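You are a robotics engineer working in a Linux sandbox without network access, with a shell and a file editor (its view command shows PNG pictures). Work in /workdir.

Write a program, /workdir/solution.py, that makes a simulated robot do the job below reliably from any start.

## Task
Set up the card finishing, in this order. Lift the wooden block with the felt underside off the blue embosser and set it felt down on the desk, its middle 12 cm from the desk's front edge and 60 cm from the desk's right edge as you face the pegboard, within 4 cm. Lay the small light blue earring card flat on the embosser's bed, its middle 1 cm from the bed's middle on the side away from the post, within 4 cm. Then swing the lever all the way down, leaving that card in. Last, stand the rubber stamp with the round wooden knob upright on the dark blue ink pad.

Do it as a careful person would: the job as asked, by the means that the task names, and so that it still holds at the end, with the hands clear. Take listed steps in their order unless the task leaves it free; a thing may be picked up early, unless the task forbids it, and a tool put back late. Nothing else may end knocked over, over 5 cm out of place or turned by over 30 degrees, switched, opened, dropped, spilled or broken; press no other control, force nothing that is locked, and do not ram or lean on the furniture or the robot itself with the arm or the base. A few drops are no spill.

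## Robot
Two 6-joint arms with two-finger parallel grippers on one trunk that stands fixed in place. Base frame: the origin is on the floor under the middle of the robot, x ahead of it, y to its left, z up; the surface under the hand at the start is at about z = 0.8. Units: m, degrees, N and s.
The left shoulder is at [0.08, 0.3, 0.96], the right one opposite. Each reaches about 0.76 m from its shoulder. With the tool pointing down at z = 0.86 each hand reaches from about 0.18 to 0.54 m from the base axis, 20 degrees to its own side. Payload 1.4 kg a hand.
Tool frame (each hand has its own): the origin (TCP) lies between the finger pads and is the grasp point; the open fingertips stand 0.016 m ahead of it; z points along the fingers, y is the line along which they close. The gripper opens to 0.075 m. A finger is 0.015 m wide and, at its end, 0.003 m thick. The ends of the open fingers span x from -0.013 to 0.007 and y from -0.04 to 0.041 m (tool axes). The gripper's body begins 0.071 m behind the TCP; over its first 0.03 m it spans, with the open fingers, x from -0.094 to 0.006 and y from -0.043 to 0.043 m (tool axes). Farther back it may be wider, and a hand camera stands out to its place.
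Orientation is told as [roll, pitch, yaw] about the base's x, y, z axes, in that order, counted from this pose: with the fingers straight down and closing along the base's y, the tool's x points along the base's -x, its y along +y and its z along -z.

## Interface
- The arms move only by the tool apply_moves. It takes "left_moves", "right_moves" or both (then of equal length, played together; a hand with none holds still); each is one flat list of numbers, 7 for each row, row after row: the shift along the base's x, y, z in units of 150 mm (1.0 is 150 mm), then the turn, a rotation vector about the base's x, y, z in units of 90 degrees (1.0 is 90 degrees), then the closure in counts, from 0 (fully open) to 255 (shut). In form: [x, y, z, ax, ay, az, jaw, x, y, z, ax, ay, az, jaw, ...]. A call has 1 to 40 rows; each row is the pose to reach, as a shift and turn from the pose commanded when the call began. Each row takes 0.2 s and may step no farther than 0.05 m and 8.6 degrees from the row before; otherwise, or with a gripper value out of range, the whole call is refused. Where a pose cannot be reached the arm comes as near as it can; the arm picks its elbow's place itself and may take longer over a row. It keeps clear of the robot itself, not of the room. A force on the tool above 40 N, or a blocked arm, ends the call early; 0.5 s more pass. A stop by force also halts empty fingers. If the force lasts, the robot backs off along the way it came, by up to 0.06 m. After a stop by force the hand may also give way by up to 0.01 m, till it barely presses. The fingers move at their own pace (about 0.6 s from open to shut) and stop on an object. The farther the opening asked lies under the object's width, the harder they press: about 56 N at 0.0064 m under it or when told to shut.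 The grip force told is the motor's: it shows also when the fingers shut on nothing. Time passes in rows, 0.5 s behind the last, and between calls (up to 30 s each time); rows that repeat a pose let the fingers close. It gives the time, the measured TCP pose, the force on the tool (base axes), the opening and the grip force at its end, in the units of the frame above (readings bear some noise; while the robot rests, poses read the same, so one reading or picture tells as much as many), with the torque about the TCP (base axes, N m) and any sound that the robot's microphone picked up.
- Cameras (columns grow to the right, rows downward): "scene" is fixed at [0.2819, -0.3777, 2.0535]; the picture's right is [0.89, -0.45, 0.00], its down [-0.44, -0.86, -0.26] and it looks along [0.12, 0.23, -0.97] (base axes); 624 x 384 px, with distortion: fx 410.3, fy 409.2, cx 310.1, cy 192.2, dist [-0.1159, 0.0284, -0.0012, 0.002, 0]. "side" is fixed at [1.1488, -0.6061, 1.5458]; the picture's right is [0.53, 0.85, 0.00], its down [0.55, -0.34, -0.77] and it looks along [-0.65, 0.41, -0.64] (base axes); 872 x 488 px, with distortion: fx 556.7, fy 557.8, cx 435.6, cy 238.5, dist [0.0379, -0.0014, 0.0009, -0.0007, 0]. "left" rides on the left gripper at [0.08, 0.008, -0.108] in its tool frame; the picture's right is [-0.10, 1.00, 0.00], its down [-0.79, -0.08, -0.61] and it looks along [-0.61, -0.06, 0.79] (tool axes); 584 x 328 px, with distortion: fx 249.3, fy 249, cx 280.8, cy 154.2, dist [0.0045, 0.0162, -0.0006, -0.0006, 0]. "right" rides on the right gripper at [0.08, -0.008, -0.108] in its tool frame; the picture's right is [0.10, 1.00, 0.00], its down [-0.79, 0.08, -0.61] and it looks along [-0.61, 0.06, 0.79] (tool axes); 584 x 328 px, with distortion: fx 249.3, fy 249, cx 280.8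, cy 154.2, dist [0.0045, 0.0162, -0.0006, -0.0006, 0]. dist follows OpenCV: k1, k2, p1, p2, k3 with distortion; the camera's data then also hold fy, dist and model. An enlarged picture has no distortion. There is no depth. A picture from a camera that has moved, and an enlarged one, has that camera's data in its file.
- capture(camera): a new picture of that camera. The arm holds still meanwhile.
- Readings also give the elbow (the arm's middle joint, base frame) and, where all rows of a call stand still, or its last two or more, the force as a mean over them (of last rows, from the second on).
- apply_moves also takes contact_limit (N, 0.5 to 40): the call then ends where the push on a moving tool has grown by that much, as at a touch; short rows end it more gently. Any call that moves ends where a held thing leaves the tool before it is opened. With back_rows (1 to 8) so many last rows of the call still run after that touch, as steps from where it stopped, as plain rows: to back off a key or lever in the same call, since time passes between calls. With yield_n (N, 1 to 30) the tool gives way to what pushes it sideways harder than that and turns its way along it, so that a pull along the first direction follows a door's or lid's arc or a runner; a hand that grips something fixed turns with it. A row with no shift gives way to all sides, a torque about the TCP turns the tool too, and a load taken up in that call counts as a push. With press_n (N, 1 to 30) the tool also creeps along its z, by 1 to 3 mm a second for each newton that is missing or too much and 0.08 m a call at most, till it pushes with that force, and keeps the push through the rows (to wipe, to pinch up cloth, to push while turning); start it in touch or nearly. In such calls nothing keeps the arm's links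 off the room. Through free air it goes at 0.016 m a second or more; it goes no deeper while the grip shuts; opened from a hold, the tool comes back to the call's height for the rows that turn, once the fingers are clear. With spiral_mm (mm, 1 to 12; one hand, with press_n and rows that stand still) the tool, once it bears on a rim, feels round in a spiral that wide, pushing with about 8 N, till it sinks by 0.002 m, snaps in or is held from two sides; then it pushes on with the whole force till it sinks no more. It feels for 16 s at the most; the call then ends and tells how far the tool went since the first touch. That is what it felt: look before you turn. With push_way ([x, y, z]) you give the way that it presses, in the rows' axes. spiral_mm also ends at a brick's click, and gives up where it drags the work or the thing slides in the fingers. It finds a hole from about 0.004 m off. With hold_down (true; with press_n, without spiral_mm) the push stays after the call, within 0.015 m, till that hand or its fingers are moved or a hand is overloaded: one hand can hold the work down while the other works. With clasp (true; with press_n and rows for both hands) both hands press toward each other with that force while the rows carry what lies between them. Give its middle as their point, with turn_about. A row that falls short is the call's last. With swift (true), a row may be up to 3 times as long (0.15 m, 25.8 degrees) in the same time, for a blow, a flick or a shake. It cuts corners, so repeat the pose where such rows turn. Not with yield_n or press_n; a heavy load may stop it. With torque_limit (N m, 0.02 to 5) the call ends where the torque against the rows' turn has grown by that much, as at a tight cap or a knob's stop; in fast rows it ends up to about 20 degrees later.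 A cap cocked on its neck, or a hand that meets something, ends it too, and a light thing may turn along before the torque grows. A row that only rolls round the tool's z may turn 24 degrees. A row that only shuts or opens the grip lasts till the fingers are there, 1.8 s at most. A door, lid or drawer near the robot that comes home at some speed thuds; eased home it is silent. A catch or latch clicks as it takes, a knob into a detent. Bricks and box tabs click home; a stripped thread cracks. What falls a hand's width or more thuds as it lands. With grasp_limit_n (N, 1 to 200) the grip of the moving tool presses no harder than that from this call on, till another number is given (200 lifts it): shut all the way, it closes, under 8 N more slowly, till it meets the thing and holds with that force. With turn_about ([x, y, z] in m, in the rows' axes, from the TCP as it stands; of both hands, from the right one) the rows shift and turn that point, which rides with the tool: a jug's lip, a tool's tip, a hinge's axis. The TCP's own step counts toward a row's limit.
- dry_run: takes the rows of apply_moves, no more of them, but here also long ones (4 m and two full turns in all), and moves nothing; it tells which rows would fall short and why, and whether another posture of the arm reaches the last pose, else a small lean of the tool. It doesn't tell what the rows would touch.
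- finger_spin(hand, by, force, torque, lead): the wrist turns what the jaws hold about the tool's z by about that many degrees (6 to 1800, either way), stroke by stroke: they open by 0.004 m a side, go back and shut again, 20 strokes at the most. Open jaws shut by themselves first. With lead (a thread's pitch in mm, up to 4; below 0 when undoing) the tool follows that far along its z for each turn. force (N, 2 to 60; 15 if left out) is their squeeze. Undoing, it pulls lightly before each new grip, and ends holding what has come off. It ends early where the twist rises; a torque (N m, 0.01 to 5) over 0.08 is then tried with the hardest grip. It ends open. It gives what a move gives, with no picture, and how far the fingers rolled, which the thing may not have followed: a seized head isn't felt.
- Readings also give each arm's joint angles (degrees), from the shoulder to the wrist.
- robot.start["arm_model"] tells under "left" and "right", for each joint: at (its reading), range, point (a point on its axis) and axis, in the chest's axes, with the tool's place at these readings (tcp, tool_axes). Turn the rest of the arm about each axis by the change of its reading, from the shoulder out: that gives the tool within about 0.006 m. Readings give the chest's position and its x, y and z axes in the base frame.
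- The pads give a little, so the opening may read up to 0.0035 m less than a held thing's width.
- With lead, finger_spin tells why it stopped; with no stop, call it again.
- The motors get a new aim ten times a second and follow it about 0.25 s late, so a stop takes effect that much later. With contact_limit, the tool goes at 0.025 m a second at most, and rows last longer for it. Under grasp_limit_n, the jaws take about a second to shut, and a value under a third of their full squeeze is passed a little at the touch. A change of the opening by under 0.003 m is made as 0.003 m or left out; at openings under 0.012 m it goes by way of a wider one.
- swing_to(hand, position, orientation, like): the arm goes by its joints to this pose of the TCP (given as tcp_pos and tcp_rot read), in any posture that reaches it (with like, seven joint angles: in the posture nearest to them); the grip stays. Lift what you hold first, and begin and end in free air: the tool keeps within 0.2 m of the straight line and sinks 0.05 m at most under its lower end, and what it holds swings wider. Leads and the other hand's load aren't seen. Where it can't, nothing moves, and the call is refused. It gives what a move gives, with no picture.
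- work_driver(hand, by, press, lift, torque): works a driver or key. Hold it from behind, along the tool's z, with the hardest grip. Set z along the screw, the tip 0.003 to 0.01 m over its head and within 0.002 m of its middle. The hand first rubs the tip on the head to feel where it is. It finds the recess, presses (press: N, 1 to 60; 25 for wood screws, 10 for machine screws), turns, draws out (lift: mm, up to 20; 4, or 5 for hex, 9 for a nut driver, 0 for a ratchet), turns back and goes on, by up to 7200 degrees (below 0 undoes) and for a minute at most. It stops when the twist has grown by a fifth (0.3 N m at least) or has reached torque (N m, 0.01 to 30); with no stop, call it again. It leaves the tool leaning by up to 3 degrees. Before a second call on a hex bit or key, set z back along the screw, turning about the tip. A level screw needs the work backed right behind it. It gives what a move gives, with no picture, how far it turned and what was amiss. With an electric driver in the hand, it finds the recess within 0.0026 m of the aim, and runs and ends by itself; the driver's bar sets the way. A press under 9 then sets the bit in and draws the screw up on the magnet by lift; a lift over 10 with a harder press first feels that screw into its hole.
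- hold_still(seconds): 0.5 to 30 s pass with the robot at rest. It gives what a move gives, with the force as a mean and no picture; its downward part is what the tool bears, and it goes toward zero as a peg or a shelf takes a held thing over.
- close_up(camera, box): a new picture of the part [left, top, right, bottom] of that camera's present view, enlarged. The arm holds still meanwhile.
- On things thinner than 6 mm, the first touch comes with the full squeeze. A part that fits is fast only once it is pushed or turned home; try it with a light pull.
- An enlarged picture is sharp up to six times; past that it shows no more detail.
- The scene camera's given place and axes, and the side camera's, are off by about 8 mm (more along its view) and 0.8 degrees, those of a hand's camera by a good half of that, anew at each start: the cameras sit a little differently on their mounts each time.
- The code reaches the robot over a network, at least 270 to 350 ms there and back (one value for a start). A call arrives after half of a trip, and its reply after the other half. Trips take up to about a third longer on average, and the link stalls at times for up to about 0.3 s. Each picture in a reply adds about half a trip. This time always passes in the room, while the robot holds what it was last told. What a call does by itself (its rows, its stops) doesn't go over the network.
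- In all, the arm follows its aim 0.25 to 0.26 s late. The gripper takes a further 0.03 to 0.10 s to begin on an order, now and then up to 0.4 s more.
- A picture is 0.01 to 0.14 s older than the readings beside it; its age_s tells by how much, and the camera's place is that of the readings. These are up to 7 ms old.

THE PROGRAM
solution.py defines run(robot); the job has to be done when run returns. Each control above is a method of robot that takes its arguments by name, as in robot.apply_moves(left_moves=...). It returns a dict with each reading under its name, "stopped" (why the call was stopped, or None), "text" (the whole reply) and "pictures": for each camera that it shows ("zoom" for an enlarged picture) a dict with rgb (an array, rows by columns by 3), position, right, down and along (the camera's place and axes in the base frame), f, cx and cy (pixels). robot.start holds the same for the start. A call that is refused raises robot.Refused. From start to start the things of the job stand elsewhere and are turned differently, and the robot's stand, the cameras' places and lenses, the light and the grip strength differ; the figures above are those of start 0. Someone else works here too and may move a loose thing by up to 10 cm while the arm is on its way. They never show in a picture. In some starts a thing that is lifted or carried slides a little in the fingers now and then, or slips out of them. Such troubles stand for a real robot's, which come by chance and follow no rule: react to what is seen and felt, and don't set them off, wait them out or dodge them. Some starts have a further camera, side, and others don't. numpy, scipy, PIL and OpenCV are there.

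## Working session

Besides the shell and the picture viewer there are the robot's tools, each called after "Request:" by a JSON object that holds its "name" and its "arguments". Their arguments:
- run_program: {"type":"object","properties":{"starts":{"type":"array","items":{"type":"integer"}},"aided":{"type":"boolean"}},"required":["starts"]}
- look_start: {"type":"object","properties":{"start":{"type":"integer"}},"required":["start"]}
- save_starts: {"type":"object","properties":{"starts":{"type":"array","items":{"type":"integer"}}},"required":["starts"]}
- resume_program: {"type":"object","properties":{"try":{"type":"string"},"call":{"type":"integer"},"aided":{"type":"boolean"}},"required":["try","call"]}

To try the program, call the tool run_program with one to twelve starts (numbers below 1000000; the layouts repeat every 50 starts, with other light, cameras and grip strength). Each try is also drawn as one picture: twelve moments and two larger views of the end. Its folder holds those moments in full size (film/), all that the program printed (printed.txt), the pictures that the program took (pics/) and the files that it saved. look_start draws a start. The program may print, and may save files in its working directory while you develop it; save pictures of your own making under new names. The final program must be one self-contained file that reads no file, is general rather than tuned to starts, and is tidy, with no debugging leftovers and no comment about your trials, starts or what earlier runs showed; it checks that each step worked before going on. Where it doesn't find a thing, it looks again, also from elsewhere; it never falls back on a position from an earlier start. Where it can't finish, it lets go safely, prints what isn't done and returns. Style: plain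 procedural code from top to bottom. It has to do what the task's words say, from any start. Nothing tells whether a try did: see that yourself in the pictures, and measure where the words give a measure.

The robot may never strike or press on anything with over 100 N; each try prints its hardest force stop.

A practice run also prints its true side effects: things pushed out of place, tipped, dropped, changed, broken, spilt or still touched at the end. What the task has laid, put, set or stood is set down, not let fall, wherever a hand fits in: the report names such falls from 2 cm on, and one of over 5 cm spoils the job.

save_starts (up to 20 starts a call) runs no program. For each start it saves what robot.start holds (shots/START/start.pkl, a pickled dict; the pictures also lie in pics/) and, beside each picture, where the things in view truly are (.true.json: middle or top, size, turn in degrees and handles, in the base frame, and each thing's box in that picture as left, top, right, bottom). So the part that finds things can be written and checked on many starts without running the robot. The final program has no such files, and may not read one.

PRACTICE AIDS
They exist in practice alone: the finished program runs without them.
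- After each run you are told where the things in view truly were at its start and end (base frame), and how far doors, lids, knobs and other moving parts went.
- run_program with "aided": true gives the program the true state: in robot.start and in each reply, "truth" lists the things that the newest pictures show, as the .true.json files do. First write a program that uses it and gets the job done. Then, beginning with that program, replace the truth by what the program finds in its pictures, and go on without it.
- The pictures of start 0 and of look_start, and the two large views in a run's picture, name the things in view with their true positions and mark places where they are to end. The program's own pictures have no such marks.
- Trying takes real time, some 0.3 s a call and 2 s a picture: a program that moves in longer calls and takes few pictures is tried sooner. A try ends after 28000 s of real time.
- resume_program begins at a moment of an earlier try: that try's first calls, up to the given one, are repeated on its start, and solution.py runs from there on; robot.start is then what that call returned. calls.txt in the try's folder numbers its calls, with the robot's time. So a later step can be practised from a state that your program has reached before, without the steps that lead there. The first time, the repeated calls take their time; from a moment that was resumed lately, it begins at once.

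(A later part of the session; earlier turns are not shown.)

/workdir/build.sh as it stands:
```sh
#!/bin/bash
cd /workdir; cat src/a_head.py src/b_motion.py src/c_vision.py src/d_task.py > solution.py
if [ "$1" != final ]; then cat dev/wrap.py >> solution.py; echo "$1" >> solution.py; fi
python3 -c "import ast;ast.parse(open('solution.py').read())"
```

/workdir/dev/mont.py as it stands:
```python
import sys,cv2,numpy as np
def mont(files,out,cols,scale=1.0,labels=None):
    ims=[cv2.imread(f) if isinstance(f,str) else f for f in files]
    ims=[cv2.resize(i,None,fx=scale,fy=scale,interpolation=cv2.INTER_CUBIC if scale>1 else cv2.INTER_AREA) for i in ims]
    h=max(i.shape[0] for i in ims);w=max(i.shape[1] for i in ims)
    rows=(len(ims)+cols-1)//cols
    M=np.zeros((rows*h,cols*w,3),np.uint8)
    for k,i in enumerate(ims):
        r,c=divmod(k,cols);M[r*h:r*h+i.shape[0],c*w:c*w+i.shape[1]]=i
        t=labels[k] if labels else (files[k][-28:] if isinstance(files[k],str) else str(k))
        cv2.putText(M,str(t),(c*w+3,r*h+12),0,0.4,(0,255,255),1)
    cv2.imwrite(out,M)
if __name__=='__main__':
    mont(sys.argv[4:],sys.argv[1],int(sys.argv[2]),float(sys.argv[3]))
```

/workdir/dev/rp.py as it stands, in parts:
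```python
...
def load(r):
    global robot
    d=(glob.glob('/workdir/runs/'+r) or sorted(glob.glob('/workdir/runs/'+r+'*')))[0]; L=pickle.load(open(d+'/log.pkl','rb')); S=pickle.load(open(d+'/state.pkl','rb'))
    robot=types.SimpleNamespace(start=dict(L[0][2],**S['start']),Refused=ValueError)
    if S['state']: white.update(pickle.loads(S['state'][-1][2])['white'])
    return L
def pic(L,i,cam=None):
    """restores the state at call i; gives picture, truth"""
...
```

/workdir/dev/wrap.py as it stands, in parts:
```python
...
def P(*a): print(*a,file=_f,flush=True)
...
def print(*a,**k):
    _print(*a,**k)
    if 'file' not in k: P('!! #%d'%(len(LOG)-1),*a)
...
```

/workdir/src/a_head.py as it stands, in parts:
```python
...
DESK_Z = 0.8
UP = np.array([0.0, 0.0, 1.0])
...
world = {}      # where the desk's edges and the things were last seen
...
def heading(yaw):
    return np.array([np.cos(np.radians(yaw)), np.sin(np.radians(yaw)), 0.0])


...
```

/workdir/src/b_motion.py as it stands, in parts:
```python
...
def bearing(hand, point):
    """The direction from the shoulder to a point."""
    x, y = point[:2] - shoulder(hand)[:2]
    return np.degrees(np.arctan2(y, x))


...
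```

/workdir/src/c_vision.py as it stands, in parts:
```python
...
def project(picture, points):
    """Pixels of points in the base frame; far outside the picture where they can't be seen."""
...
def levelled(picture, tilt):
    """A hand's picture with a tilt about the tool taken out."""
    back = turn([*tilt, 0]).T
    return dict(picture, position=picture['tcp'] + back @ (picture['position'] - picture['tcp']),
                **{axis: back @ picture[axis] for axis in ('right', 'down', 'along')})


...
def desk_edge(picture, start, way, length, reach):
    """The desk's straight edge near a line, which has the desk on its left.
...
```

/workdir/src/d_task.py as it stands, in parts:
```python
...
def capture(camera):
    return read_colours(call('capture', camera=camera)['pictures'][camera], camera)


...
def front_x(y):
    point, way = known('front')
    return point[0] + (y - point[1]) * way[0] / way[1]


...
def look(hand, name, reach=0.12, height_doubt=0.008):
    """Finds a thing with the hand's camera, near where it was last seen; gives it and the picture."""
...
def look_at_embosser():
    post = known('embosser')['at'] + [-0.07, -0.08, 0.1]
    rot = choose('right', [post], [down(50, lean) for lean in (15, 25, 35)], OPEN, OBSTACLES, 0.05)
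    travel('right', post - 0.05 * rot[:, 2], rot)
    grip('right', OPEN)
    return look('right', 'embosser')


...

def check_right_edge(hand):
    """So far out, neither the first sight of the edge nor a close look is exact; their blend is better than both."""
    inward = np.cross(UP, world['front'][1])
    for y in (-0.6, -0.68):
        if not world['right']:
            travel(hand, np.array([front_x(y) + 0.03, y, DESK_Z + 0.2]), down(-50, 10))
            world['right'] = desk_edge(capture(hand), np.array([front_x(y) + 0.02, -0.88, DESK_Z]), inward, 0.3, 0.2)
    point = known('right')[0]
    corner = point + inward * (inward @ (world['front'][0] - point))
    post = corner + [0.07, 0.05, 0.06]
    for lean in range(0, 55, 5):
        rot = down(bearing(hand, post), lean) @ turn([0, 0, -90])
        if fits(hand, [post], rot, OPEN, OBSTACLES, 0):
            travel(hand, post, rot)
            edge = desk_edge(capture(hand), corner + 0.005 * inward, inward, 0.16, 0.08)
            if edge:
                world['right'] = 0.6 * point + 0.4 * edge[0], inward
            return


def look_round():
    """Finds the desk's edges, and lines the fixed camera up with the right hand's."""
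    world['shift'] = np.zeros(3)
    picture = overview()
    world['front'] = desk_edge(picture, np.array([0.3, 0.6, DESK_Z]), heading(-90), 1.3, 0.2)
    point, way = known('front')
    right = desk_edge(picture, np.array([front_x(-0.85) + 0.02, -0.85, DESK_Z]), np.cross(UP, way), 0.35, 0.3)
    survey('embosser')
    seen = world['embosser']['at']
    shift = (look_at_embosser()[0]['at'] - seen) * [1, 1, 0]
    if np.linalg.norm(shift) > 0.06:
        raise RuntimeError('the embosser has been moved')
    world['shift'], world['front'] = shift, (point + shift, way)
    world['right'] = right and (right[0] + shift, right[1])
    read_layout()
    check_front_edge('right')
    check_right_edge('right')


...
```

Request:
{"name": "run_program", "arguments": {"starts": [1010,1011,1012,1013,1015,1016], "aided": true}}

```text
start 1010: the program ran to its end; ended at 1156 s after 498 calls; force stops 0; side effects: none; picture: runs/074_start1010/film.png
truly, at the start (base frame, m): felt wiping block middle [0.445, -0.095, 0.829], turned -90.0 degrees; desk front top [0.38, -0.1, 0.8], turned -90.0 degrees; earring card middle [0.281, -0.259, 0.8], turned 102.0 degrees; embosser bed top [0.46, -0.05, 0.812], turned -90.0 degrees; embosser lever middle [0.484, -0.05, 0.88], turned to -0.0 degrees (shut 0.0, open 45.0); rubber stamp middle [0.365, 0.24, 0.839], turned 24.0 degrees; ink pad middle [0.328, 0.098, 0.807], turned 178.0 degrees; blue jar lid middle [0.565, 0.265, 0.867], turned -90.0 degrees; white jar lid middle [0.565, 0.34, 0.867], turned -90.0 degrees; blue bead jar middle [0.565, 0.265, 0.835], turned -90.0 degrees; white bead jar middle [0.565, 0.34, 0.835], turned -90.0 degrees; red jar lid middle [0.565, 0.19, 0.867], turned -90.0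 degrees; red bead jar middle [0.565, 0.19, 0.835], turned -90.0 degrees; bangle middle [0.57, 0.43, 0.803], turned -90.0 degrees; card embosser middle [0.465, -0.05, 0.821], turned -90.0 degrees; wide shallow drawer middle [0.443, -0.089, 0.698], slid to 0.0 (shut 0.0, open 0.36)
truly, at the end (base frame, m): felt wiping block middle [0.355, -0.298, 0.817], turned -120.0 degrees; desk front top [0.38, -0.1, 0.8], turned -90.0 degrees; earring card middle [0.445, -0.046, 0.812], turned 131.0 degrees; embosser bed top [0.46, -0.05, 0.812], turned -90.0 degrees; embosser lever middle [0.484, -0.05, 0.88], turned to -0.0 degrees (shut 0.0, open 45.0); rubber stamp middle [0.325, 0.092, 0.854], turned 1.0 degrees; ink pad middle [0.328, 0.098, 0.807], turned 178.0 degrees
truly, parts that move: embosser lever turns from 0 (shut) to 45 (open) degrees: -0 at the start, -0 to 43.7 on the way, -0 at the end; wide shallow drawer slides from 0 (shut) to 360 (open) mm: 0 at the start, 0 to 0 on the way, 0 at the end; tare key slides from 0 (shut) to 2 (open) mm: -0 at the start, -0 to -0 on the way, -0 at the end; right top drawer slides from 0 (shut) to 360 (open) mm: 0 at the start, 0 to 0 on the way, 0 at the end; counter plus key slides from 0 (shut) to 2 (open) mm: -0 at the start, -0 to -0 on the way, -0 at the end; mirror head turns from 0 (shut) to 35 (open) degrees: 0 at the start, 0 to 0 on the way, 0 at the end; right middle drawer slides from 0 (shut) to 360 (open) mm: 0 at the start, 0 to 0 on the way, 0 at the end; counter zero key slides from 0 (shut) to 2 (open) mm: -0 at the start, -0 to -0 on the way, -0 at the end
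get_card_ready: no sight of the card
move_block: no sight of the block
lay_card: no sight of the block
lay_card: no sight of the card
swing_lever: no sight of the embosser
stand_stamp: no sight of the stamp
stand_stamp: the stamp does not stand on the pad
stand_stamp: the stamp does not stand on the pad
stand_stamp: no sight of the embosser
stand_stamp: no sight of the pad
stand_stamp: no sight of the stamp
stand_stamp: no sight of the embosser
Not done: stand the stamp on the ink pad, make sure of the card, make sure of the block, make sure of the stamp

start 1011: the program ran to its end; ended at 852 s after 361 calls; force stops 0; side effects: none; picture: runs/074_start1011/film.png
truly, at the start (base frame, m): felt wiping block middle [0.495, 0.005, 0.829], turned -90.0 degrees; desk front top [0.43, 0.0, 0.8], turned -90.0 degrees; earring card middle [0.554, -0.076, 0.8], turned -8.0 degrees; embosser bed top [0.51, 0.05, 0.812], turned -90.0 degrees; embosser lever middle [0.534, 0.05, 0.88], turned to -0.0 degrees (shut 0.0, open 45.0); rubber stamp middle [0.49, 0.356, 0.839], turned -1.0 degrees; ink pad middle [0.367, 0.106, 0.807], turned -140.0 degrees; red jar lid middle [0.615, 0.29, 0.867], turned -90.0 degrees; red bead jar middle [0.615, 0.29, 0.835], turned -90.0 degrees; blue jar lid middle [0.615, 0.365, 0.867], turned -90.0 degrees; blue bead jar middle [0.615, 0.365, 0.835], turned -90.0 degrees; white jar lid middle [0.615, 0.44, 0.867], turned -90.0 degrees; white bead jar middle [0.615, 0.44, 0.835], turned -90.0 degrees; index card middle [0.615, -0.47, 0.801], turned -90.0 degrees; card embosser middle [0.515, 0.05, 0.821], turned -90.0 degrees; bangle middle [0.62, 0.53, 0.803], turned -90.0 degrees
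truly, at the end (base frame, m): felt wiping block middle [0.411, -0.217, 0.817], turned -91.0 degrees; desk front top [0.43, 0.0, 0.8], turned -90.0 degrees; earring card middle [0.501, 0.047, 0.812], turned 35.0 degrees; embosser bed top [0.51, 0.05, 0.812], turned -90.0 degrees; embosser lever middle [0.534, 0.05, 0.88], turned to -0.0 degrees (shut 0.0, open 45.0); rubber stamp middle [0.367, 0.105, 0.854], turned 40.0 degrees; ink pad middle [0.367, 0.106, 0.807], turned -140.0 degrees
truly, parts that move: embosser lever turns from 0 (shut) to 45 (open) degrees: -0 at the start, -0 to 43.6 on the way, -0 at the end; wide shallow drawer slides from 0 (shut) to 360 (open) mm: 0 at the start, 0 to 0 on the way, 0 at the end; counter plus key slides from 0 (shut) to 2 (open) mm: -0 at the start, -0 to -0 on the way, -0 at the end; mirror light key slides from 0 (shut) to 2 (open) mm: -0 at the start, -0 to -0 on the way, -0 at the end; mirror head turns from 0 (shut) to 35 (open) degrees: 0 at the start, 0 to 0 on the way, 0 at the end; right top drawer slides from 0 (shut) to 360 (open) mm: 0 at the start, 0 to 0 on the way, 0 at the end; tare key slides from 0 (shut) to 2 (open) mm: -0 at the start, -0 to -0 on the way, -0 at the end; counter zero key slides from 0 (shut) to 2 (open) mm: -0 at the start, -0 to -0 on the way, -0 at the end
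look_round: no sight of the front edge
get_card_ready: no sight of the card
get_card_ready: no sight of the card
swing_lever: no sight of the embosser
swing_lever: no sight of the embosser
swing_lever: no sight of the embosser
stand_stamp: no sight of the stamp
stand_stamp: no sight of the stamp
All done.

start 1012: the program ran to its end; ended at 1408 s after 593 calls; force stops 0; side effects: none; picture: runs/074_start1012/film.png
truly, at the start (base frame, m): felt wiping block middle [0.445, 0.005, 0.829], turned -90.0 degrees; desk front top [0.38, 0.0, 0.8], turned -90.0 degrees; earring card middle [0.457, -0.13, 0.8], turned -55.0 degrees; embosser bed top [0.46, 0.05, 0.812], turned -90.0 degrees; embosser lever middle [0.484, 0.05, 0.88], turned to -0.0 degrees (shut 0.0, open 45.0); rubber stamp middle [0.495, 0.223, 0.839], turned -9.0 degrees; ink pad middle [0.417, 0.31, 0.807], turned 106.0 degrees; red jar lid middle [0.565, 0.29, 0.867], turned -90.0 degrees; red bead jar middle [0.565, 0.29, 0.835], turned -90.0 degrees; blue jar lid middle [0.565, 0.365, 0.867], turned -90.0 degrees; blue bead jar middle [0.565, 0.365, 0.835], turned -90.0 degrees; white jar lid middle [0.565, 0.44, 0.867], turned -90.0 degrees; white bead jar middle [0.565, 0.44, 0.835], turned -90.0 degrees; index card middle [0.565, -0.47, 0.801], turned -90.0 degrees; card embosser middle [0.465, 0.05, 0.821], turned -90.0 degrees; resin pendant middle [0.68, 0.29, 0.803], turned 0.0 degrees
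truly, at the end (base frame, m): felt wiping block middle [0.366, -0.231, 0.817], turned -91.0 degrees; desk front top [0.38, 0.0, 0.8], turned -90.0 degrees; earring card middle [0.452, 0.051, 0.812], turned -46.0 degrees; embosser bed top [0.46, 0.05, 0.812], turned -90.0 degrees; embosser lever middle [0.484, 0.05, 0.88], turned to -0.0 degrees (shut 0.0, open 45.0); rubber stamp middle [0.409, 0.317, 0.854], turned -75.0 degrees; ink pad middle [0.417, 0.31, 0.807], turned 106.0 degrees
truly, parts that move: embosser lever turns from 0 (shut) to 45 (open) degrees: -0 at the start, -0 to 43.4 on the way, -0 at the end; right top drawer slides from 0 (shut) to 360 (open) mm: 0 at the start, 0 to 0 on the way, 0 at the end; wide shallow drawer slides from 0 (shut) to 360 (open) mm: 0 at the start, 0 to 0 on the way, 0 at the end; counter plus key slides from 0 (shut) to 2 (open) mm: -0 at the start, -0 to -0 on the way, -0 at the end; left top drawer slides from 0 (shut) to 360 (open) mm: 0 at the start, 0 to 0 on the way, 0 at the end; tare key slides from 0 (shut) to 2 (open) mm: -0 at the start, -0 to -0 on the way, -0 at the end; mirror light key slides from 0 (shut) to 2 (open) mm: -0 at the start, -0 to -0 on the way, -0 at the end; mirror head turns from 0 (shut) to 35 (open) degrees: 0 at the start, 0 to 0 on the way, 0 at the end
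look_round: no sight of the embosser
move_block: no sight of the embosser
move_block: no sight of the block
lay_card: no sight of the embosser
lay_card: no sight of the embosser
lay_card: no sight of the embosser
lay_card: no sight of the embosser
swing_lever: no sight of the embosser
swing_lever: no sight of the embosser
swing_lever: no sight of the embosser
stand_stamp: the stamp does not stand on the pad
stand_stamp: no sight of the embosser
stand_stamp: no sight of the embosser
stand_stamp: no sight of the stamp
stand_stamp: no sight of the embosser
stand_stamp: no sight of the stamp
stand_stamp: no sight of the embosser
Not done: stand the stamp on the ink pad, make sure of the card, make sure of the block, make sure of the stamp

start 1013: the program ran to its end; ended at 1011 s after 461 calls; force stops 0; side effects: none; picture: runs/074_start1013/film.png
truly, at the start (base frame, m): felt wiping block middle [0.495, 0.005, 0.829], turned -90.0 degrees; desk front top [0.43, 0.0, 0.8], turned -90.0 degrees; earring card middle [0.333, -0.113, 0.8], turned 119.0 degrees; embosser bed top [0.51, 0.05, 0.812], turned -90.0 degrees; embosser lever middle [0.534, 0.05, 0.88], turned to -0.0 degrees (shut 0.0, open 45.0); rubber stamp middle [0.548, 0.206, 0.839], turned 65.0 degrees; ink pad middle [0.34, 0.149, 0.807], turned -144.0 degrees; red jar lid middle [0.615, 0.29, 0.867], turned -90.0 degrees; red bead jar middle [0.615, 0.29, 0.835], turned -90.0 degrees; blue jar lid middle [0.615, 0.365, 0.867], turned -90.0 degrees; blue bead jar middle [0.615, 0.365, 0.835], turned -90.0 degrees; white jar lid middle [0.615, 0.44, 0.867], turned -90.0 degrees; white bead jar middle [0.615, 0.44, 0.835], turned -90.0 degrees; index card middle [0.615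, -0.47, 0.801], turned -90.0 degrees; card embosser middle [0.515, 0.05, 0.821], turned -90.0 degrees; bangle middle [0.62, 0.53, 0.803], turned -90.0 degrees
truly, at the end (base frame, m): felt wiping block middle [0.411, -0.217, 0.817], turned -90.0 degrees; desk front top [0.43, 0.0, 0.8], turned -90.0 degrees; earring card middle [0.497, 0.051, 0.812], turned 137.0 degrees; embosser bed top [0.51, 0.05, 0.812], turned -90.0 degrees; embosser lever middle [0.534, 0.05, 0.88], turned to -0.0 degrees (shut 0.0, open 45.0); rubber stamp middle [0.338, 0.146, 0.854], turned 35.0 degrees; ink pad middle [0.34, 0.149, 0.807], turned -144.0 degrees
truly, parts that move: embosser lever turns from 0 (shut) to 45 (open) degrees: -0 at the start, -0 to 43.8 on the way, -0 at the end; right top drawer slides from 0 (shut) to 360 (open) mm: 0 at the start, 0 to 0 on the way, 0 at the end; wide shallow drawer slides from 0 (shut) to 360 (open) mm: 0 at the start, 0 to 0 on the way, 0 at the end; counter plus key slides from 0 (shut) to 2 (open) mm: -0 at the start, -0 to -0 on the way, -0 at the end; mirror head turns from 0 (shut) to 35 (open) degrees: 0 at the start, 0 to 0 on the way, 0 at the end; right middle drawer slides from 0 (shut) to 360 (open) mm: 0 at the start, 0 to 0 on the way, 0 at the end; mirror light key slides from 0 (shut) to 2 (open) mm: -0 at the start, -0 to -0 on the way, -0 at the end; counter zero key slides from 0 (shut) to 2 (open) mm: -0 at the start, -0 to -0 on the way, -0 at the end
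look_round: no sight of the embosser
move_block: no sight of the block
move_block: no sight of the block
lay_card: no sight of the embosser
lay_card: no sight of the card
lay_card: no sight of the embosser
stand_stamp: no sight of the embosser
stand_stamp: no sight of the stamp
stand_stamp: no sight of the stamp
stand_stamp: no sight of the stamp
stand_stamp: the stamp does not stand on the pad
stand_stamp: no sight of the embosser
stand_stamp: no sight of the embosser
Not done: stand the stamp on the ink pad, make sure of the card, make sure of the block, make sure of the stamp

start 1015: the program ran to its end; ended at 1061 s after 456 calls; force stops 0; side effects: none; picture: runs/074_start1015/film.png
truly, at the start (base frame, m): felt wiping block middle [0.495, -0.095, 0.829], turned -90.0 degrees; desk front top [0.43, -0.1, 0.8], turned -90.0 degrees; earring card middle [0.484, -0.238, 0.8], turned -155.0 degrees; embosser bed top [0.51, -0.05, 0.812], turned -90.0 degrees; embosser lever middle [0.534, -0.05, 0.88], turned to -0.0 degrees (shut 0.0, open 45.0); rubber stamp middle [0.451, 0.089, 0.839], turned 153.0 degrees; ink pad middle [0.348, 0.231, 0.807], turned 164.0 degrees; blue jar lid middle [0.615, 0.265, 0.867], turned -90.0 degrees; white jar lid middle [0.615, 0.34, 0.867], turned -90.0 degrees; blue bead jar middle [0.615, 0.265, 0.835], turned -90.0 degrees; white bead jar middle [0.615, 0.34, 0.835], turned -90.0 degrees; red jar lid middle [0.615, 0.19, 0.867], turned -90.0 degrees; red bead jar middle [0.615, 0.19, 0.835], turned -90.0 degrees; bangle middle [0.62, 0.43, 0.803], turned -90.0 degrees; card embosser middle [0.515, -0.05, 0.821], turned -90.0 degrees; wide shallow drawer middle [0.493, -0.089, 0.698], slid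 to 0.0 (shut 0.0, open 0.36)
truly, at the end (base frame, m): felt wiping block middle [0.41, -0.3, 0.817], turned -89.0 degrees; desk front top [0.43, -0.1, 0.8], turned -90.0 degrees; earring card middle [0.502, -0.05, 0.812], turned -135.0 degrees; embosser bed top [0.51, -0.05, 0.812], turned -90.0 degrees; embosser lever middle [0.534, -0.05, 0.88], turned to -0.0 degrees (shut 0.0, open 45.0); rubber stamp middle [0.348, 0.232, 0.854], turned 165.0 degrees; ink pad middle [0.348, 0.231, 0.807], turned 164.0 degrees
truly, parts that move: embosser lever turns from 0 (shut) to 45 (open) degrees: -0 at the start, -0 to 43.4 on the way, -0 at the end; wide shallow drawer slides from 0 (shut) to 360 (open) mm: 0 at the start, 0 to 0 on the way, 0 at the end; right top drawer slides from 0 (shut) to 360 (open) mm: 0 at the start, 0 to 0 on the way, 0 at the end; tare key slides from 0 (shut) to 2 (open) mm: -0 at the start, -0 to -0 on the way, -0 at the end; mirror head turns from 0 (shut) to 35 (open) degrees: 0 at the start, 0 to 0 on the way, 0 at the end; right middle drawer slides from 0 (shut) to 360 (open) mm: 0 at the start, 0 to 0 on the way, 0 at the end; counter plus key slides from 0 (shut) to 2 (open) mm: -0 at the start, -0 to -0 on the way, -0 at the end; counter zero key slides from 0 (shut) to 2 (open) mm: -0 at the start, -0 to -0 on the way, -0 at the end
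move_block: no sight of the embosser
move_block: no sight of the block
lay_card: no sight of the card
lay_card: no sight of the card
stand_stamp: no sight of the embosser
stand_stamp: no sight of the embosser
stand_stamp: no sight of the embosser
lay_card: no sight of the embosser
move_block: no sight of the embosser
All done.

start 1016: the program ran to its end; ended at 1067 s after 479 calls; force stops 0; side effects: none; picture: runs/074_start1016/film.png
truly, at the start (base frame, m): felt wiping block middle [0.445, -0.095, 0.829], turned -90.0 degrees; desk front top [0.38, -0.1, 0.8], turned -90.0 degrees; earring card middle [0.492, -0.292, 0.8], turned -86.0 degrees; embosser bed top [0.46, -0.05, 0.812], turned -90.0 degrees; embosser lever middle [0.484, -0.05, 0.88], turned to -0.0 degrees (shut 0.0, open 45.0); rubber stamp middle [0.479, 0.259, 0.839], turned 33.0 degrees; ink pad middle [0.353, 0.127, 0.807], turned -28.0 degrees; blue jar lid middle [0.565, 0.265, 0.867], turned -90.0 degrees; white jar lid middle [0.565, 0.34, 0.867], turned -90.0 degrees; blue bead jar middle [0.565, 0.265, 0.835], turned -90.0 degrees; white bead jar middle [0.565, 0.34, 0.835], turned -90.0 degrees; red jar lid middle [0.565, 0.19, 0.867], turned -90.0 degrees; red bead jar middle [0.565, 0.19, 0.835], turned -90.0 degrees; bangle middle [0.57, 0.43, 0.803], turned -90.0 degrees; card embosser middle [0.465, -0.05, 0.821], turned -90.0 degrees; bangle middle [0.57, 0.515, 0.803], turned -90.0 degrees
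truly, at the end (base frame, m): felt wiping block middle [0.368, -0.287, 0.817], turned -120.0 degrees; desk front top [0.38, -0.1, 0.8], turned -90.0 degrees; earring card middle [0.444, -0.047, 0.812], turned -50.0 degrees; embosser bed top [0.46, -0.05, 0.812], turned -90.0 degrees; embosser lever middle [0.484, -0.05, 0.88], turned to -0.0 degrees (shut 0.0, open 45.0); rubber stamp middle [0.479, 0.258, 0.839], turned 33.0 degrees; ink pad middle [0.353, 0.127, 0.807], turned -28.0 degrees
truly, parts that move: embosser lever turns from 0 (shut) to 45 (open) degrees: -0 at the start, -0 to 43.8 on the way, -0 at the end; tare key slides from 0 (shut) to 2 (open) mm: -0 at the start, -0 to -0 on the way, -0 at the end; counter plus key slides from 0 (shut) to 2 (open) mm: -0 at the start, -0 to -0 on the way, -0 at the end; wide shallow drawer slides from 0 (shut) to 360 (open) mm: 0 at the start, 0 to 0 on the way, 0 at the end; mirror light key slides from 0 (shut) to 2 (open) mm: -0 at the start, -0 to -0 on the way, -0 at the end; mirror head turns from 0 (shut) to 35 (open) degrees: 0 at the start, 0 to 0 on the way, 0 at the end; right top drawer slides from 0 (shut) to 360 (open) mm: 0 at the start, 0 to 0 on the way, 0 at the end; right middle drawer slides from 0 (shut) to 360 (open) mm: 0 at the start, 0 to 0 on the way, 0 at the end
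move_block: the block is not at its place
lay_card: no sight of the card
lay_card: no sight of the embosser
lay_card: no sight of the embosser
swing_lever: no sight of the embosser
swing_lever: no sight of the embosser
swing_lever: no sight of the embosser
stand_stamp: no sight of the pad
stand_stamp: no sight of the stamp
stand_stamp: no sight of the embosser
stand_stamp: no sight of the stamp
stand_stamp: no sight of the stamp
stand_stamp: no sight of the embosser
stand_stamp: no sight of the stamp
Not done: stand the stamp on the ink pad, make sure of the card, make sure of the block, make sure of the stamp
```

```bash
cd /workdir && for r in runs/062* runs/072* runs/073* runs/074*; do python3 - "$r" <<'E'
import sys,re
t=open(sys.argv[1]+'/log.txt').read()
tr=re.findall(r'true \[(\d+) (-\d+)',t)[-1]
g=lambda p:(re.findall(p,t) or [None])[-1]
sc=g(r'edge scene RIGHT \[\d+ (-\d+)'); f=g(r'first right \[\d+ (-\d+)'); c=g(r'edge right RIGHT \[\d+ (-\d+)'); go=g(r'goal \[\d+ (-\d+)')
y=int(tr[1]); d=lambda v,o=0: None if v is None else int(v)-y-o
print(sys.argv[1][5:].ljust(14),'edge',y,'scene',d(sc),'shifted',d(f),'close',d(c),'goal',d(go,600))
E
done
```

```text
062_start177   edge -900 scene 3 shifted 7 close -13 goal -1
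062_start178   edge -850 scene -9 shifted 5 close -15 goal -3
062_start179   edge -850 scene -32 shifted -18 close -6 goal -13
062_start180   edge -900 scene 34 shifted 15 close -26 goal -2
062_start181   edge -900 scene 11 shifted 13 close -28 goal -3
062_start182   edge -850 scene -6 shifted 2 close -17 goal -6
062_start183   edge -850 scene -1 shifted 6 close -14 goal -2
062_start184   edge -850 scene -4 shifted 0 close 8 goal 3
062_start185   edge -800 scene -10 shifted 10 close -14 goal 0
062_start186   edge -850 scene -15 shifted 5 close -37 goal -12
072_start1008  edge -900 scene 25 shifted 14 close -6 goal 6
072_start1033  edge -850 scene 26 shifted -1 close -17 goal -8
072_start1069  edge -900 scene -1 shifted -2 close 3 goal 0
072_start1070  edge -850 scene None shifted None close 11 goal 20
072_start1075  edge -900 scene 14 shifted 13 close -37 goal -7
072_start1086  edge -850 scene -10 shifted 16 close -37 goal -4
072_start1114  edge -900 scene 19 shifted 13 close -15 goal 2
072_start1127  edge -900 scene -11 shifted 3 close -13 goal -3
073_start1001  edge -850 scene -1 shifted 16 close -14 goal 4
073_start1002  edge -800 scene -16 shifted -11 close 8 goal -2
073_start1003  edge -850 scene -10 shifted -7 close -12 goal -9
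073_start1004  edge -900 scene -2 shifted 4 close -3 goal 1
073_start1005  edge -900 scene -15 shifted -11 close None goal -11
073_start1006  edge -850 scene -1 shifted -9 close -15 goal -12
073_start1007  edge -850 scene -10 shifted -5 close 0 goal -3
073_start1009  edge -900 scene -6 shifted 6 close 15 goal 9
074_start1010  edge -900 scene -11 shifted -2 close None goal -2
074_start1011  edge -800 scene -1 shifted -12 close None goal -12
074_start1012  edge -800 scene None shifted None close -34 goal -33
074_start1013  edge -800 scene None shifted None close -12 goal -16
074_start1015  edge -900 scene 9 shifted 8 close -26 goal -6
074_start1016  edge -900 scene 5 shifted 6 close -5 goal 2
```

```bash
cd /workdir && cat dev/rp.py | head -50; cat > dev/t_r.py <<'E'
exec(open('/workdir/dev/rp.py').read())
ims=[]
for name in sys.argv[1:]:
    L=load(name); i=[j for j,(n,k,o) in enumerate(L) if k.get('camera')=='scene'][0]
    p,T=pic(L,i); T0={t['name']:t for t in L[0][2]['truth']}; top=T0['desk front']['top']
    im=np.ascontiguousarray(p['rgb'][...,::-1]).copy()
    pts=np.array([[top[0]-.14+x,top[1]-.8,.8] for x in np.arange(0,.4,.02)])
    for q in project(p,pts): cv2.circle(im,tuple(int(v) for v in q),1,(0,0,255),-1)
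    ims.append(cv2.resize(im,(624,384)))
cv2.imwrite('dev/m1.png',np.hstack(ims))
E
python3 dev/t_r.py 072_start1070 074_start1012 074_start1013; grep -n "BLIND\|edge" runs/074_start1012/log.txt | head -8;  grep -n "BLIND\|edge" runs/074_start1013/log.txt | head -8
```

```text
# replay helpers
import sys; sys.path.insert(0,'/workdir/dev')
for f in ('a_head','b_motion','c_vision','d_task'): exec(open(f'/workdir/src/{f}.py').read())
import pickle,time,glob,types
from mont import mont
np.set_printoptions(precision=3,suppress=True,linewidth=200)
NAMES={'card':'earring card','block':'felt wiping block','pad':'ink pad','stamp':'rubber stamp','embosser':'card embosser'}
def mm(v): return '['+' '.join('%.0f'%(x*1e3) for x in v)+']'
def true_pose(T,n):
    if n=='embosser' and NAMES[n] not in T: t=T['embosser bed']; return np.r_[t['top'][:2],.8]+[.005,0,0],0
    t=T[NAMES[n]]; return np.r_[t['centre'][:2],t['foot_top_z'][0]], t['yaw']+(90 if n in('card','embosser') else 0)
def load(r):
    global robot
    d=(glob.glob('/workdir/runs/'+r) or sorted(glob.glob('/workdir/runs/'+r+'*')))[0]; L=pickle.load(open(d+'/log.pkl','rb')); S=pickle.load(open(d+'/state.pkl','rb'))
    robot=types.SimpleNamespace(start=dict(L[0][2],**S['start']),Refused=ValueError)
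    if S['state']: white.update(pickle.loads(S['state'][-1][2])['white'])
    return L
def pic(L,i,cam=None):
    """restores the state at call i; gives picture, truth"""
    T={}
    for n,k,o in L[:i+1]:
        now.update(o); T.update({t['name']:t for t in o.get('truth') or []})
    n,k,o=L[i]; cam=cam or list(o['pictures'])[0]
    p=dict(o['pictures'][cam]); p['rgb']=cv2.imdecode(p['rgb'],1)
    mount.clear(); mount.update(k.get('mount',{})); world.clear(); world.update(k.get('world',{}))
    return read_colours(p,k.get('camera',cam)),T
def show(p,things=(),key=None,gamma=.7):
    im=(255*(p['rgb'][...,::-1]/255.)**gamma).astype(np.uint8) if key is None else np.dstack([(np.clip(p[key],0,1)*255).astype(np.uint8)]*3)
    im=np.ascontiguousarray(im)
    for n,r in things:
        if not r: continue
        c=p.get('tcp',r['at']); pl=lambda X:c+(r['at']+X@turn([0,0,r['yaw']]).T-c)@turn([*r.get('tilt',(0,0)),0]).T
        for _,x in SHAPES[n]: cv2.polylines(im,[cv2.convexHull((project(p,pl(x))*8).astype(np.int32))],True,(0,255,0),1,cv2.LINE_AA,3)
    return im
def crop(im,u,h,size=250):
    s=h/(size/2); return cv2.warpAffine(im,np.array([[s,0,u[0]-h],[0,s,u[1]-h]]),(size,size),flags=cv2.WARP_INVERSE_MAP|cv2.INTER_CUBIC)
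4: #7 edge scene front [241 48 800] true [240 -800 800]
5: #7 edge scene RIGHT None true [240 -800 800]
6:@@ BLIND 8 14 look_round
10:@@ BLIND 16 19 look_round
20: #28 edge scene front [241 47 800] true [240 -800 800]
21: #28 edge scene RIGHT None true [240 -800 800]
26: #36 edge right front [245 -240 800] true [240 -800 800]
29: #39 edge right RIGHT [432 -834 800] true [240 -800 800]
4: #7 edge scene front [293 77 800] true [290 -800 800]
5: #7 edge scene RIGHT None true [290 -800 800]
6:@@ BLIND 8 14 look_round
20: #28 edge scene front [293 96 800] true [290 -800 800]
21: #28 edge scene RIGHT None true [290 -800 800]
26: #36 edge right front [293 -238 800] true [290 -800 800]
29: #39 edge right RIGHT [485 -819 800] true [290 -800 800]
31: #42 edge right RIGHT [375 -812 800] true [290 -800 800]
```

View /workdir/dev/m1.png

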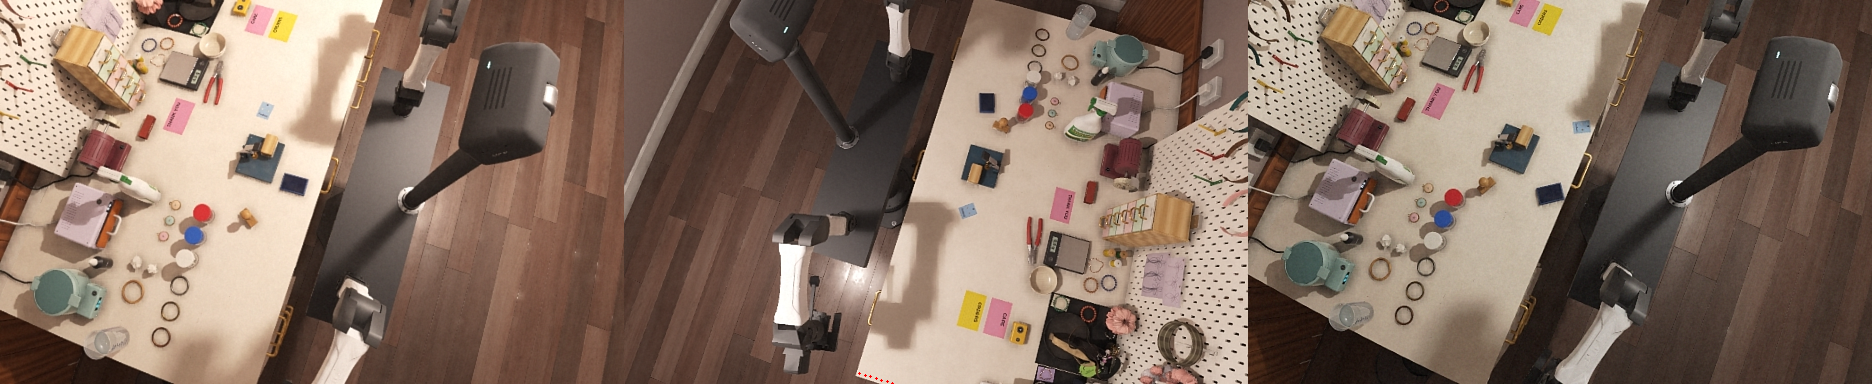

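```bash
cd /workdir && cat > dev/t_left.py <<'E'
exec(open('/workdir/dev/rp.py').read())
from multiprocessing import Pool
def one(d):
    try:
        L=load(d.split('/')[-1]); T0={t['name']:t for n,k,o in L[:12] for t in o.get('truth') or []}; top=T0['desk front']['top']
        i=[j for j,(n,k,o) in enumerate(L) if k.get('camera')=='scene'][0]
        if i>9: return None
        W=[k['world'] for n,k,o in L if 'world' in k and np.any(k['world'].get('shift',0))][0]
        p,T=pic(L,i)
    except Exception as e: return None
    world['front']=desk_edge(p,np.array([.3,.6,.8]),heading(-90),1.3,.2)
    if not world['front']: return None
    point,way=world['front']; inward=np.cross(UP,way); sh=W['shift']
    r=desk_edge(p,np.array([front_x(-.85)+.02,-.85,.8]),inward,.35,.3)
    l=desk_edge(p,np.array([front_x(.75)+.02,.75,.8])+.35*inward,-inward,.35,.3)
    def goal(q,off): return (point+sh+way*(way@(q-point)-off)+.12*inward)[1]-(top[1]-.2)
    return d.split('_start')[1],(goal(r[0],.6) if r else np.nan),(goal(l[0],-1.0) if l else np.nan),(way@(r[0]-l[0]) if r and l else np.nan)
ds={}
for d in sorted(glob.glob('/workdir/runs/0[4-7]*')): ds[d.split('_start')[1]]=d
with Pool(8) as P: R=[r for r in P.map(one,list(ds.values())) if r]
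A=np.array([r[1:] for r in R])*1e3
print(len(A),'no right',np.isnan(A[:,0]).sum(),'no left',np.isnan(A[:,1]).sum(),'neither',np.isnan(A[:,:2]).all(1).sum())
for n,v in (('right',A[:,0]),('left',A[:,1]),('mean',A[:,:2].mean(1)),('width',A[:,2])): print(n,'mean %.1f sd %.1f min %.0f max %.0f'%(np.nanmean(v),np.nanstd(v),np.nanmin(v),np.nanmax(v)))
print([(r[0],np.round(a[:2])) for r,a in zip(R,A) if np.isnan(a[0]) or np.nanmax(np.abs(a[:2]))>25])
pickle.dump(R,open('dev/left.pkl','wb'))
E
nproc; python3 dev/t_left.py
```

```text
2
122 no right 6 no left 20 neither 1
right mean 2.2 sd 10.0 min -18 max 30
left mean 20.7 sd 8.8 min -5 max 42
mean mean 11.4 sd 7.0 min -10 max 27
width mean 1618.6 sd 12.2 min 1592 max 1652
[('63', array([ 5., 26.])), ('64', array([ 3., 26.])), ('65', array([ 4., 36.])), ('67', array([-16.,  29.])), ('68', array([nan, 24.])), ('77', array([-9., 35.])), ('81', array([ 2., 28.])), ('125', array([-5., 27.])), ('83', array([ 2., 28.])), ('84', array([ 4., 25.])), ('86', array([17., 34.])), ('89', array([29., nan])), ('106', array([26., nan])), ('108', array([-0., 35.])), ('115', array([-1., 28.])), ('151', array([ 6., 29.])), ('152', array([nan, nan])), ('156', array([-0., 34.])), ('160', array([ 0., 32.])), ('162', array([10., 35.])), ('163', array([nan, 29.])), ('165', array([26., 21.])), ('169', array([-1., 28.])), ('173', array([30., 22.])), ('174', array([ 7., 31.])), ('177', array([ 8., 31.])), ('180', array([14., 27.])), ('181', array([14., 29.])), ('186', array([ 5., 31.])), ('1008', array([14., 32.])), ('1070', array([nan, 19.])), ('1075', array([14., 29.])), ('1086', array([17., 38.])), ('1114', array([13., 27.])), ('1127', array([ 3., 31.])), ('1002', array([-9., 26.])), ('1006', array([-10.,  42.])), ('1010', array([-2., 25.])), ('1012',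 array([nan, 23.])), ('1013', array([nan,  9.])), ('1015', array([ 7., 27.]))]
```

```bash
cd /workdir && python3 - <<'E'
import glob,re,numpy as np
R=[]
for d in sorted(glob.glob('runs/06[1-3]*')+glob.glob('runs/07*')):
    try: t=open(d+'/log.txt').read()
    except: continue
    c=re.findall(r'edge right RIGHT \[(\d+) (-\d+) 800\] true \[(\d+) (-\d+)',t); e=re.findall(r'right sees embosser \[.*?\] y\S+ tilt (\S+) (\S+) a',t)
    f=re.findall(r'first right \[\d+ (-\d+)',t)
    q=re.findall(r'travel right \[(\d+) (-\d+) 860\] err \[(.*?)\] q \[(.*?)\]',t)
    if not c or not e: continue
    y=int(c[-1][3]); R.append([int(c[-1][1])-y,float(e[0][0]),float(e[0][1]),y,int(c[-1][2]),int(f[-1])-y if f else np.nan])
R=np.array(R); print(len(R),'close mean %.1f sd %.1f'%(R[:,0].mean(),R[:,0].std()),R[:,0].min(),R[:,0].max())
print(np.corrcoef(R[:,:5].T)[0].round(2))
A=np.c_[R[:,1:3],np.ones(len(R))]; k=np.linalg.lstsq(A,R[:,0],rcond=None)[0]; print(k,(R[:,0]-A@k).std())
ok=~np.isnan(R[:,5])
for w in (0,.3,.4,.5,.6): v=(1-w)*R[ok,5]+w*(R[ok,0]+12); print(w,'%.1f %.1f'%(v.mean(),v.std()),np.abs(v).max())
E
```

```text
47 close mean -10.1 sd 13.9 -38.0 15.0
[ 1.   -0.71  0.87  0.05  0.11]
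[-3.27963832  3.84439791 -8.20291939] 4.372452151443433
0 1.6 10.8 18.0
0.3 1.6 6.1 12.299999999999999
0.4 1.6 5.5 14.4
0.5 1.6 5.7 16.5
0.6 1.6 6.6 18.6
```

```bash
cd /workdir && cat > dev/t_pitch.py <<'E'
exec(open('/workdir/dev/rp.py').read())
import re
out=[]
for d in sorted(glob.glob('/workdir/runs/06[1-3]*')+glob.glob('/workdir/runs/07*')+glob.glob('/workdir/runs/05*start152')+glob.glob('/workdir/runs/05*start163')+glob.glob('/workdir/runs/04*start68')):
    try: t=open(d+'/log.txt').read(); L=load(d.split('/')[-1])
    except Exception: continue
    c=re.findall(r'#(\d+) edge right RIGHT \[(\d+) (-\d+) 800\] true \[(\d+) (-\d+)',t)
    if not c: continue
    first=int(c[0][0])
    es=[(j,r) for j,(n,k,o) in enumerate(L[:first]) if k.get('camera')=='right' for nm,r,_ in k.get('found',[]) if nm=='embosser' and r]
    j,r=es[-1]; p,_=pic(L,j); pitch=r['tilt']@heading(bearing('right',p['tcp'])+90)[:2]
    f=re.findall(r'first right \[\d+ (-\d+)',t)
    for i,x,y,tx,ty in c:
        p,_=pic(L,int(i)); ty=int(ty)/1e3; tx=int(tx)/1e3; high=p['tcp'][2]>.93; row=[]
        inward=np.cross(UP,world['front'][1])
        for H in (None,0.1,0.2,0.25,0.3,0.35):
            q=p if H is None else levelled(dict(p,tcp=p['tcp']+H*UP),pitch*heading(bearing('right',p['tcp'])+90)[:2])
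            e=desk_edge(q,np.array([tx+.02,-.88,.8]),inward,.3,.2) if high else desk_edge(q,np.array([tx+.005,ty,.8]),inward,.16,.08)
            row.append(np.nan if not e else (e[0][1]-ty)*1e3)
        out.append([high,pitch,int(f[-1])-ty*1e3 if f else np.nan]+row)
A=np.array(out,float); c=A[A[:,0]==0]
print(len(c),'mean',np.nanmean(c[:,3:],0).round(1),'sd',np.nanstd(c[:,3:],0).round(1),'max',np.nanmax(np.abs(c[:,3:]),0).round(0),'nan',np.isnan(c[:,3:]).sum(0))
print('high\n',A[A[:,0]==1][:,1:].round(0))
for col in (5,7):
  for w in (.4,.5,.6,.7,1): v=(1-w)*c[:,2]+w*c[:,col]; print(col,w,'%.1f %.1f %.0f'%(np.nanmean(v),np.nanstd(v),np.nanmax(np.abs(v))))
E
python3 dev/t_pitch.py
```

```text
46 mean [-9.6 -9.6 -9.6 -9.6 -9.6 -9.6] sd [13.6 13.6 13.6 13.6 13.6 13.6] max [38. 38. 38. 38. 38. 38.] nan [0 0 0 0 0 0]
high
 [[ -0.  nan  25.  25.  25.  25.  25.  25.]
 [ -0.  nan -18. -18. -18. -18. -18. -18.]
 [ -0.  nan  25.  25.  25.  25.  25.  25.]
 [  0.  nan -34. -34. -34. -34. -34. -34.]
 [ -0.  nan -19. -19. -19. -19. -19. -19.]]
5 0.4 -3.2 5.5 13
5 0.5 -4.4 5.7 16
5 0.6 -5.6 6.6 20
5 0.7 -6.8 8.0 24
5 1 -10.4 13.5 38
7 0.4 -3.2 5.5 13
7 0.5 -4.4 5.7 16
7 0.6 -5.6 6.6 20
7 0.7 -6.8 8.0 24
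7 1 -10.4 13.5 38
```

```bash
cd /workdir && sed -i "s/if nm=='embosser' and r\]/if nm=='embosser' and r and np.abs(r['tilt']).max()>.05]/" dev/t_pitch.py && python3 dev/t_pitch.py
```

```text
46 mean [-9.6 -7.6 -6.7 -6.3 -5.9 -5.4] sd [13.6  6.3  3.9  3.7  4.5  5.9] max [38. 23. 17. 14. 14. 15.] nan [0 0 0 0 0 0]
high
 [[  2.  nan  25.   5.   2.   0.  -2.  -3.]
 [ -1.  nan -18.  -6.  -4.  -3.  -2.  -1.]
 [  3.  nan  25.  -6. -11. -13. -15. -18.]
 [ -3.  nan -34.  -5.  -0.   2.   4.   6.]
 [ -3.  nan -19.   5.   9.  11.  12.  14.]]
5 0.4 -1.8 6.3 13
5 0.5 -2.7 5.2 12
5 0.6 -3.6 4.3 11
5 0.7 -4.4 3.6 11
5 1 -7.0 3.8 17
7 0.4 -1.5 7.2 14
7 0.5 -2.2 6.4 14
7 0.6 -3.0 5.7 13
7 0.7 -3.8 5.1 13
7 1 -6.1 4.5 14
```

```bash
cd /workdir && python3 - <<'E'
def sub(f,a,b):
    s=open(f).read(); assert s.count(a)==1,(a,s.count(a)); open(f,'w').write(s.replace(a,b))
D='src/d_task.py'
sub(D,'''def check_right_edge(hand):
    """So far out, neither the first sight of the edge nor a close look is exact; their blend is better than both."""
''','''def pitch_axis(picture):
    """The level axis across the arm that took a picture."""
    return heading(bearing(picture['camera'], picture['tcp']) + 90)[:2]


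def unpitched(picture):
    """A hand's picture without the arm's error in pitch, which swings the tool about a point well above it."""
    return levelled(dict(picture, tcp=picture['tcp'] + 0.25 * UP), world['pitch'] * pitch_axis(picture))


def check_right_edge(hand):
    """Looks for the edge if the fixed camera has missed it, and averages that first sight with a close look."""
''')
sub(D,'''            world['right'] = desk_edge(capture(hand), np.array([front_x(y) + 0.02, -0.88, DESK_Z]), inward, 0.3, 0.2)
''','''            start = np.array([front_x(y) + 0.02, -0.88, DESK_Z])
            world['right'] = desk_edge(unpitched(capture(hand)), start, inward, 0.3, 0.2)
''')
sub(D,'''            edge = desk_edge(capture(hand), corner + 0.005 * inward, inward, 0.16, 0.08)
            if edge:
                world['right'] = 0.6 * point + 0.4 * edge[0], inward
''','''            edge = desk_edge(unpitched(capture(hand)), corner + 0.005 * inward, inward, 0.16, 0.08)
            if edge:
                world['right'] = (point + edge[0]) / 2, inward
''')
sub(D,'''    shift = (look_at_embosser()[0]['at'] - seen) * [1, 1, 0]
''','''    embosser, close_by = look_at_embosser()
    shift, world['pitch'] = (embosser['at'] - seen) * [1, 1, 0], embosser['tilt'] @ pitch_axis(close_by)
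''')
E
./build.sh "ONLY='succeeds(look_round,7)'"; awk 'length>120' src/*.py; sed -n '/^def pitch_axis/,/^def take/p' src/d_task.py
python3 - <<'E'
import pickle,numpy as np
print([r[0] for r in pickle.load(open('/workdir/dev/left.pkl','rb')) if np.isnan(r[1]) or abs(r[1])>.024])
E
```

```text
def pitch_axis(picture):
    """The level axis across the arm that took a picture."""
    return heading(bearing(picture['camera'], picture['tcp']) + 90)[:2]


def unpitched(picture):
    """A hand's picture without the arm's error in pitch, which swings the tool about a point well above it."""
    return levelled(dict(picture, tcp=picture['tcp'] + 0.25 * UP), world['pitch'] * pitch_axis(picture))


def check_right_edge(hand):
    """Looks for the edge if the fixed camera has missed it, and averages that first sight with a close look."""
    inward = np.cross(UP, world['front'][1])
    for y in (-0.6, -0.68):
        if not world['right']:
            travel(hand, np.array([front_x(y) + 0.03, y, DESK_Z + 0.2]), down(-50, 10))
            start = np.array([front_x(y) + 0.02, -0.88, DESK_Z])
            world['right'] = desk_edge(unpitched(capture(hand)), start, inward, 0.3, 0.2)
    point = known('right')[0]
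    corner = point + inward * (inward @ (world['front'][0] - point))
    post = corner + [0.07, 0.05, 0.06]
    for lean in range(0, 55, 5):
        rot = down(bearing(hand, post), lean) @ turn([0, 0, -90])
        if fits(hand, [post], rot, OPEN, OBSTACLES, 0):
            travel(hand, post, rot)
            edge = desk_edge(unpitched(capture(hand)), corner + 0.005 * inward, inward, 0.16, 0.08)
            if edge:
                world['right'] = (point + edge[0]) / 2, inward
            return


def look_round():
    """Finds the desk's edges, and lines the fixed camera up with the right hand's."""
    world['shift'] = np.zeros(3)
    picture = overview()
    world['front'] = desk_edge(picture, np.array([0.3, 0.6, DESK_Z]), heading(-90), 1.3, 0.2)
    point, way = known('front')
    right = desk_edge(picture, np.array([front_x(-0.85) + 0.02, -0.85, DESK_Z]), np.cross(UP, way), 0.35, 0.3)
    survey('embosser')
    seen = world['embosser']['at']
    embosser, close_by = look_at_embosser()
    shift, world['pitch'] = (embosser['at'] - seen) * [1, 1, 0], embosser['tilt'] @ pitch_axis(close_by)
    if np.linalg.norm(shift) > 0.06:
        raise RuntimeError('the embosser has been moved')
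    world['shift'], world['front'] = shift, (point + shift, way)
    world['right'] = right and (right[0] + shift, right[1])
    read_layout()
    check_front_edge('right')
    check_right_edge('right')


def take(hand, name, position, rot, width):
['68', '89', '106', '152', '163', '165', '173', '1070', '1012', '1013']
```

```bash
cd /workdir && ./build.sh ""
```

```text
(no output)
```

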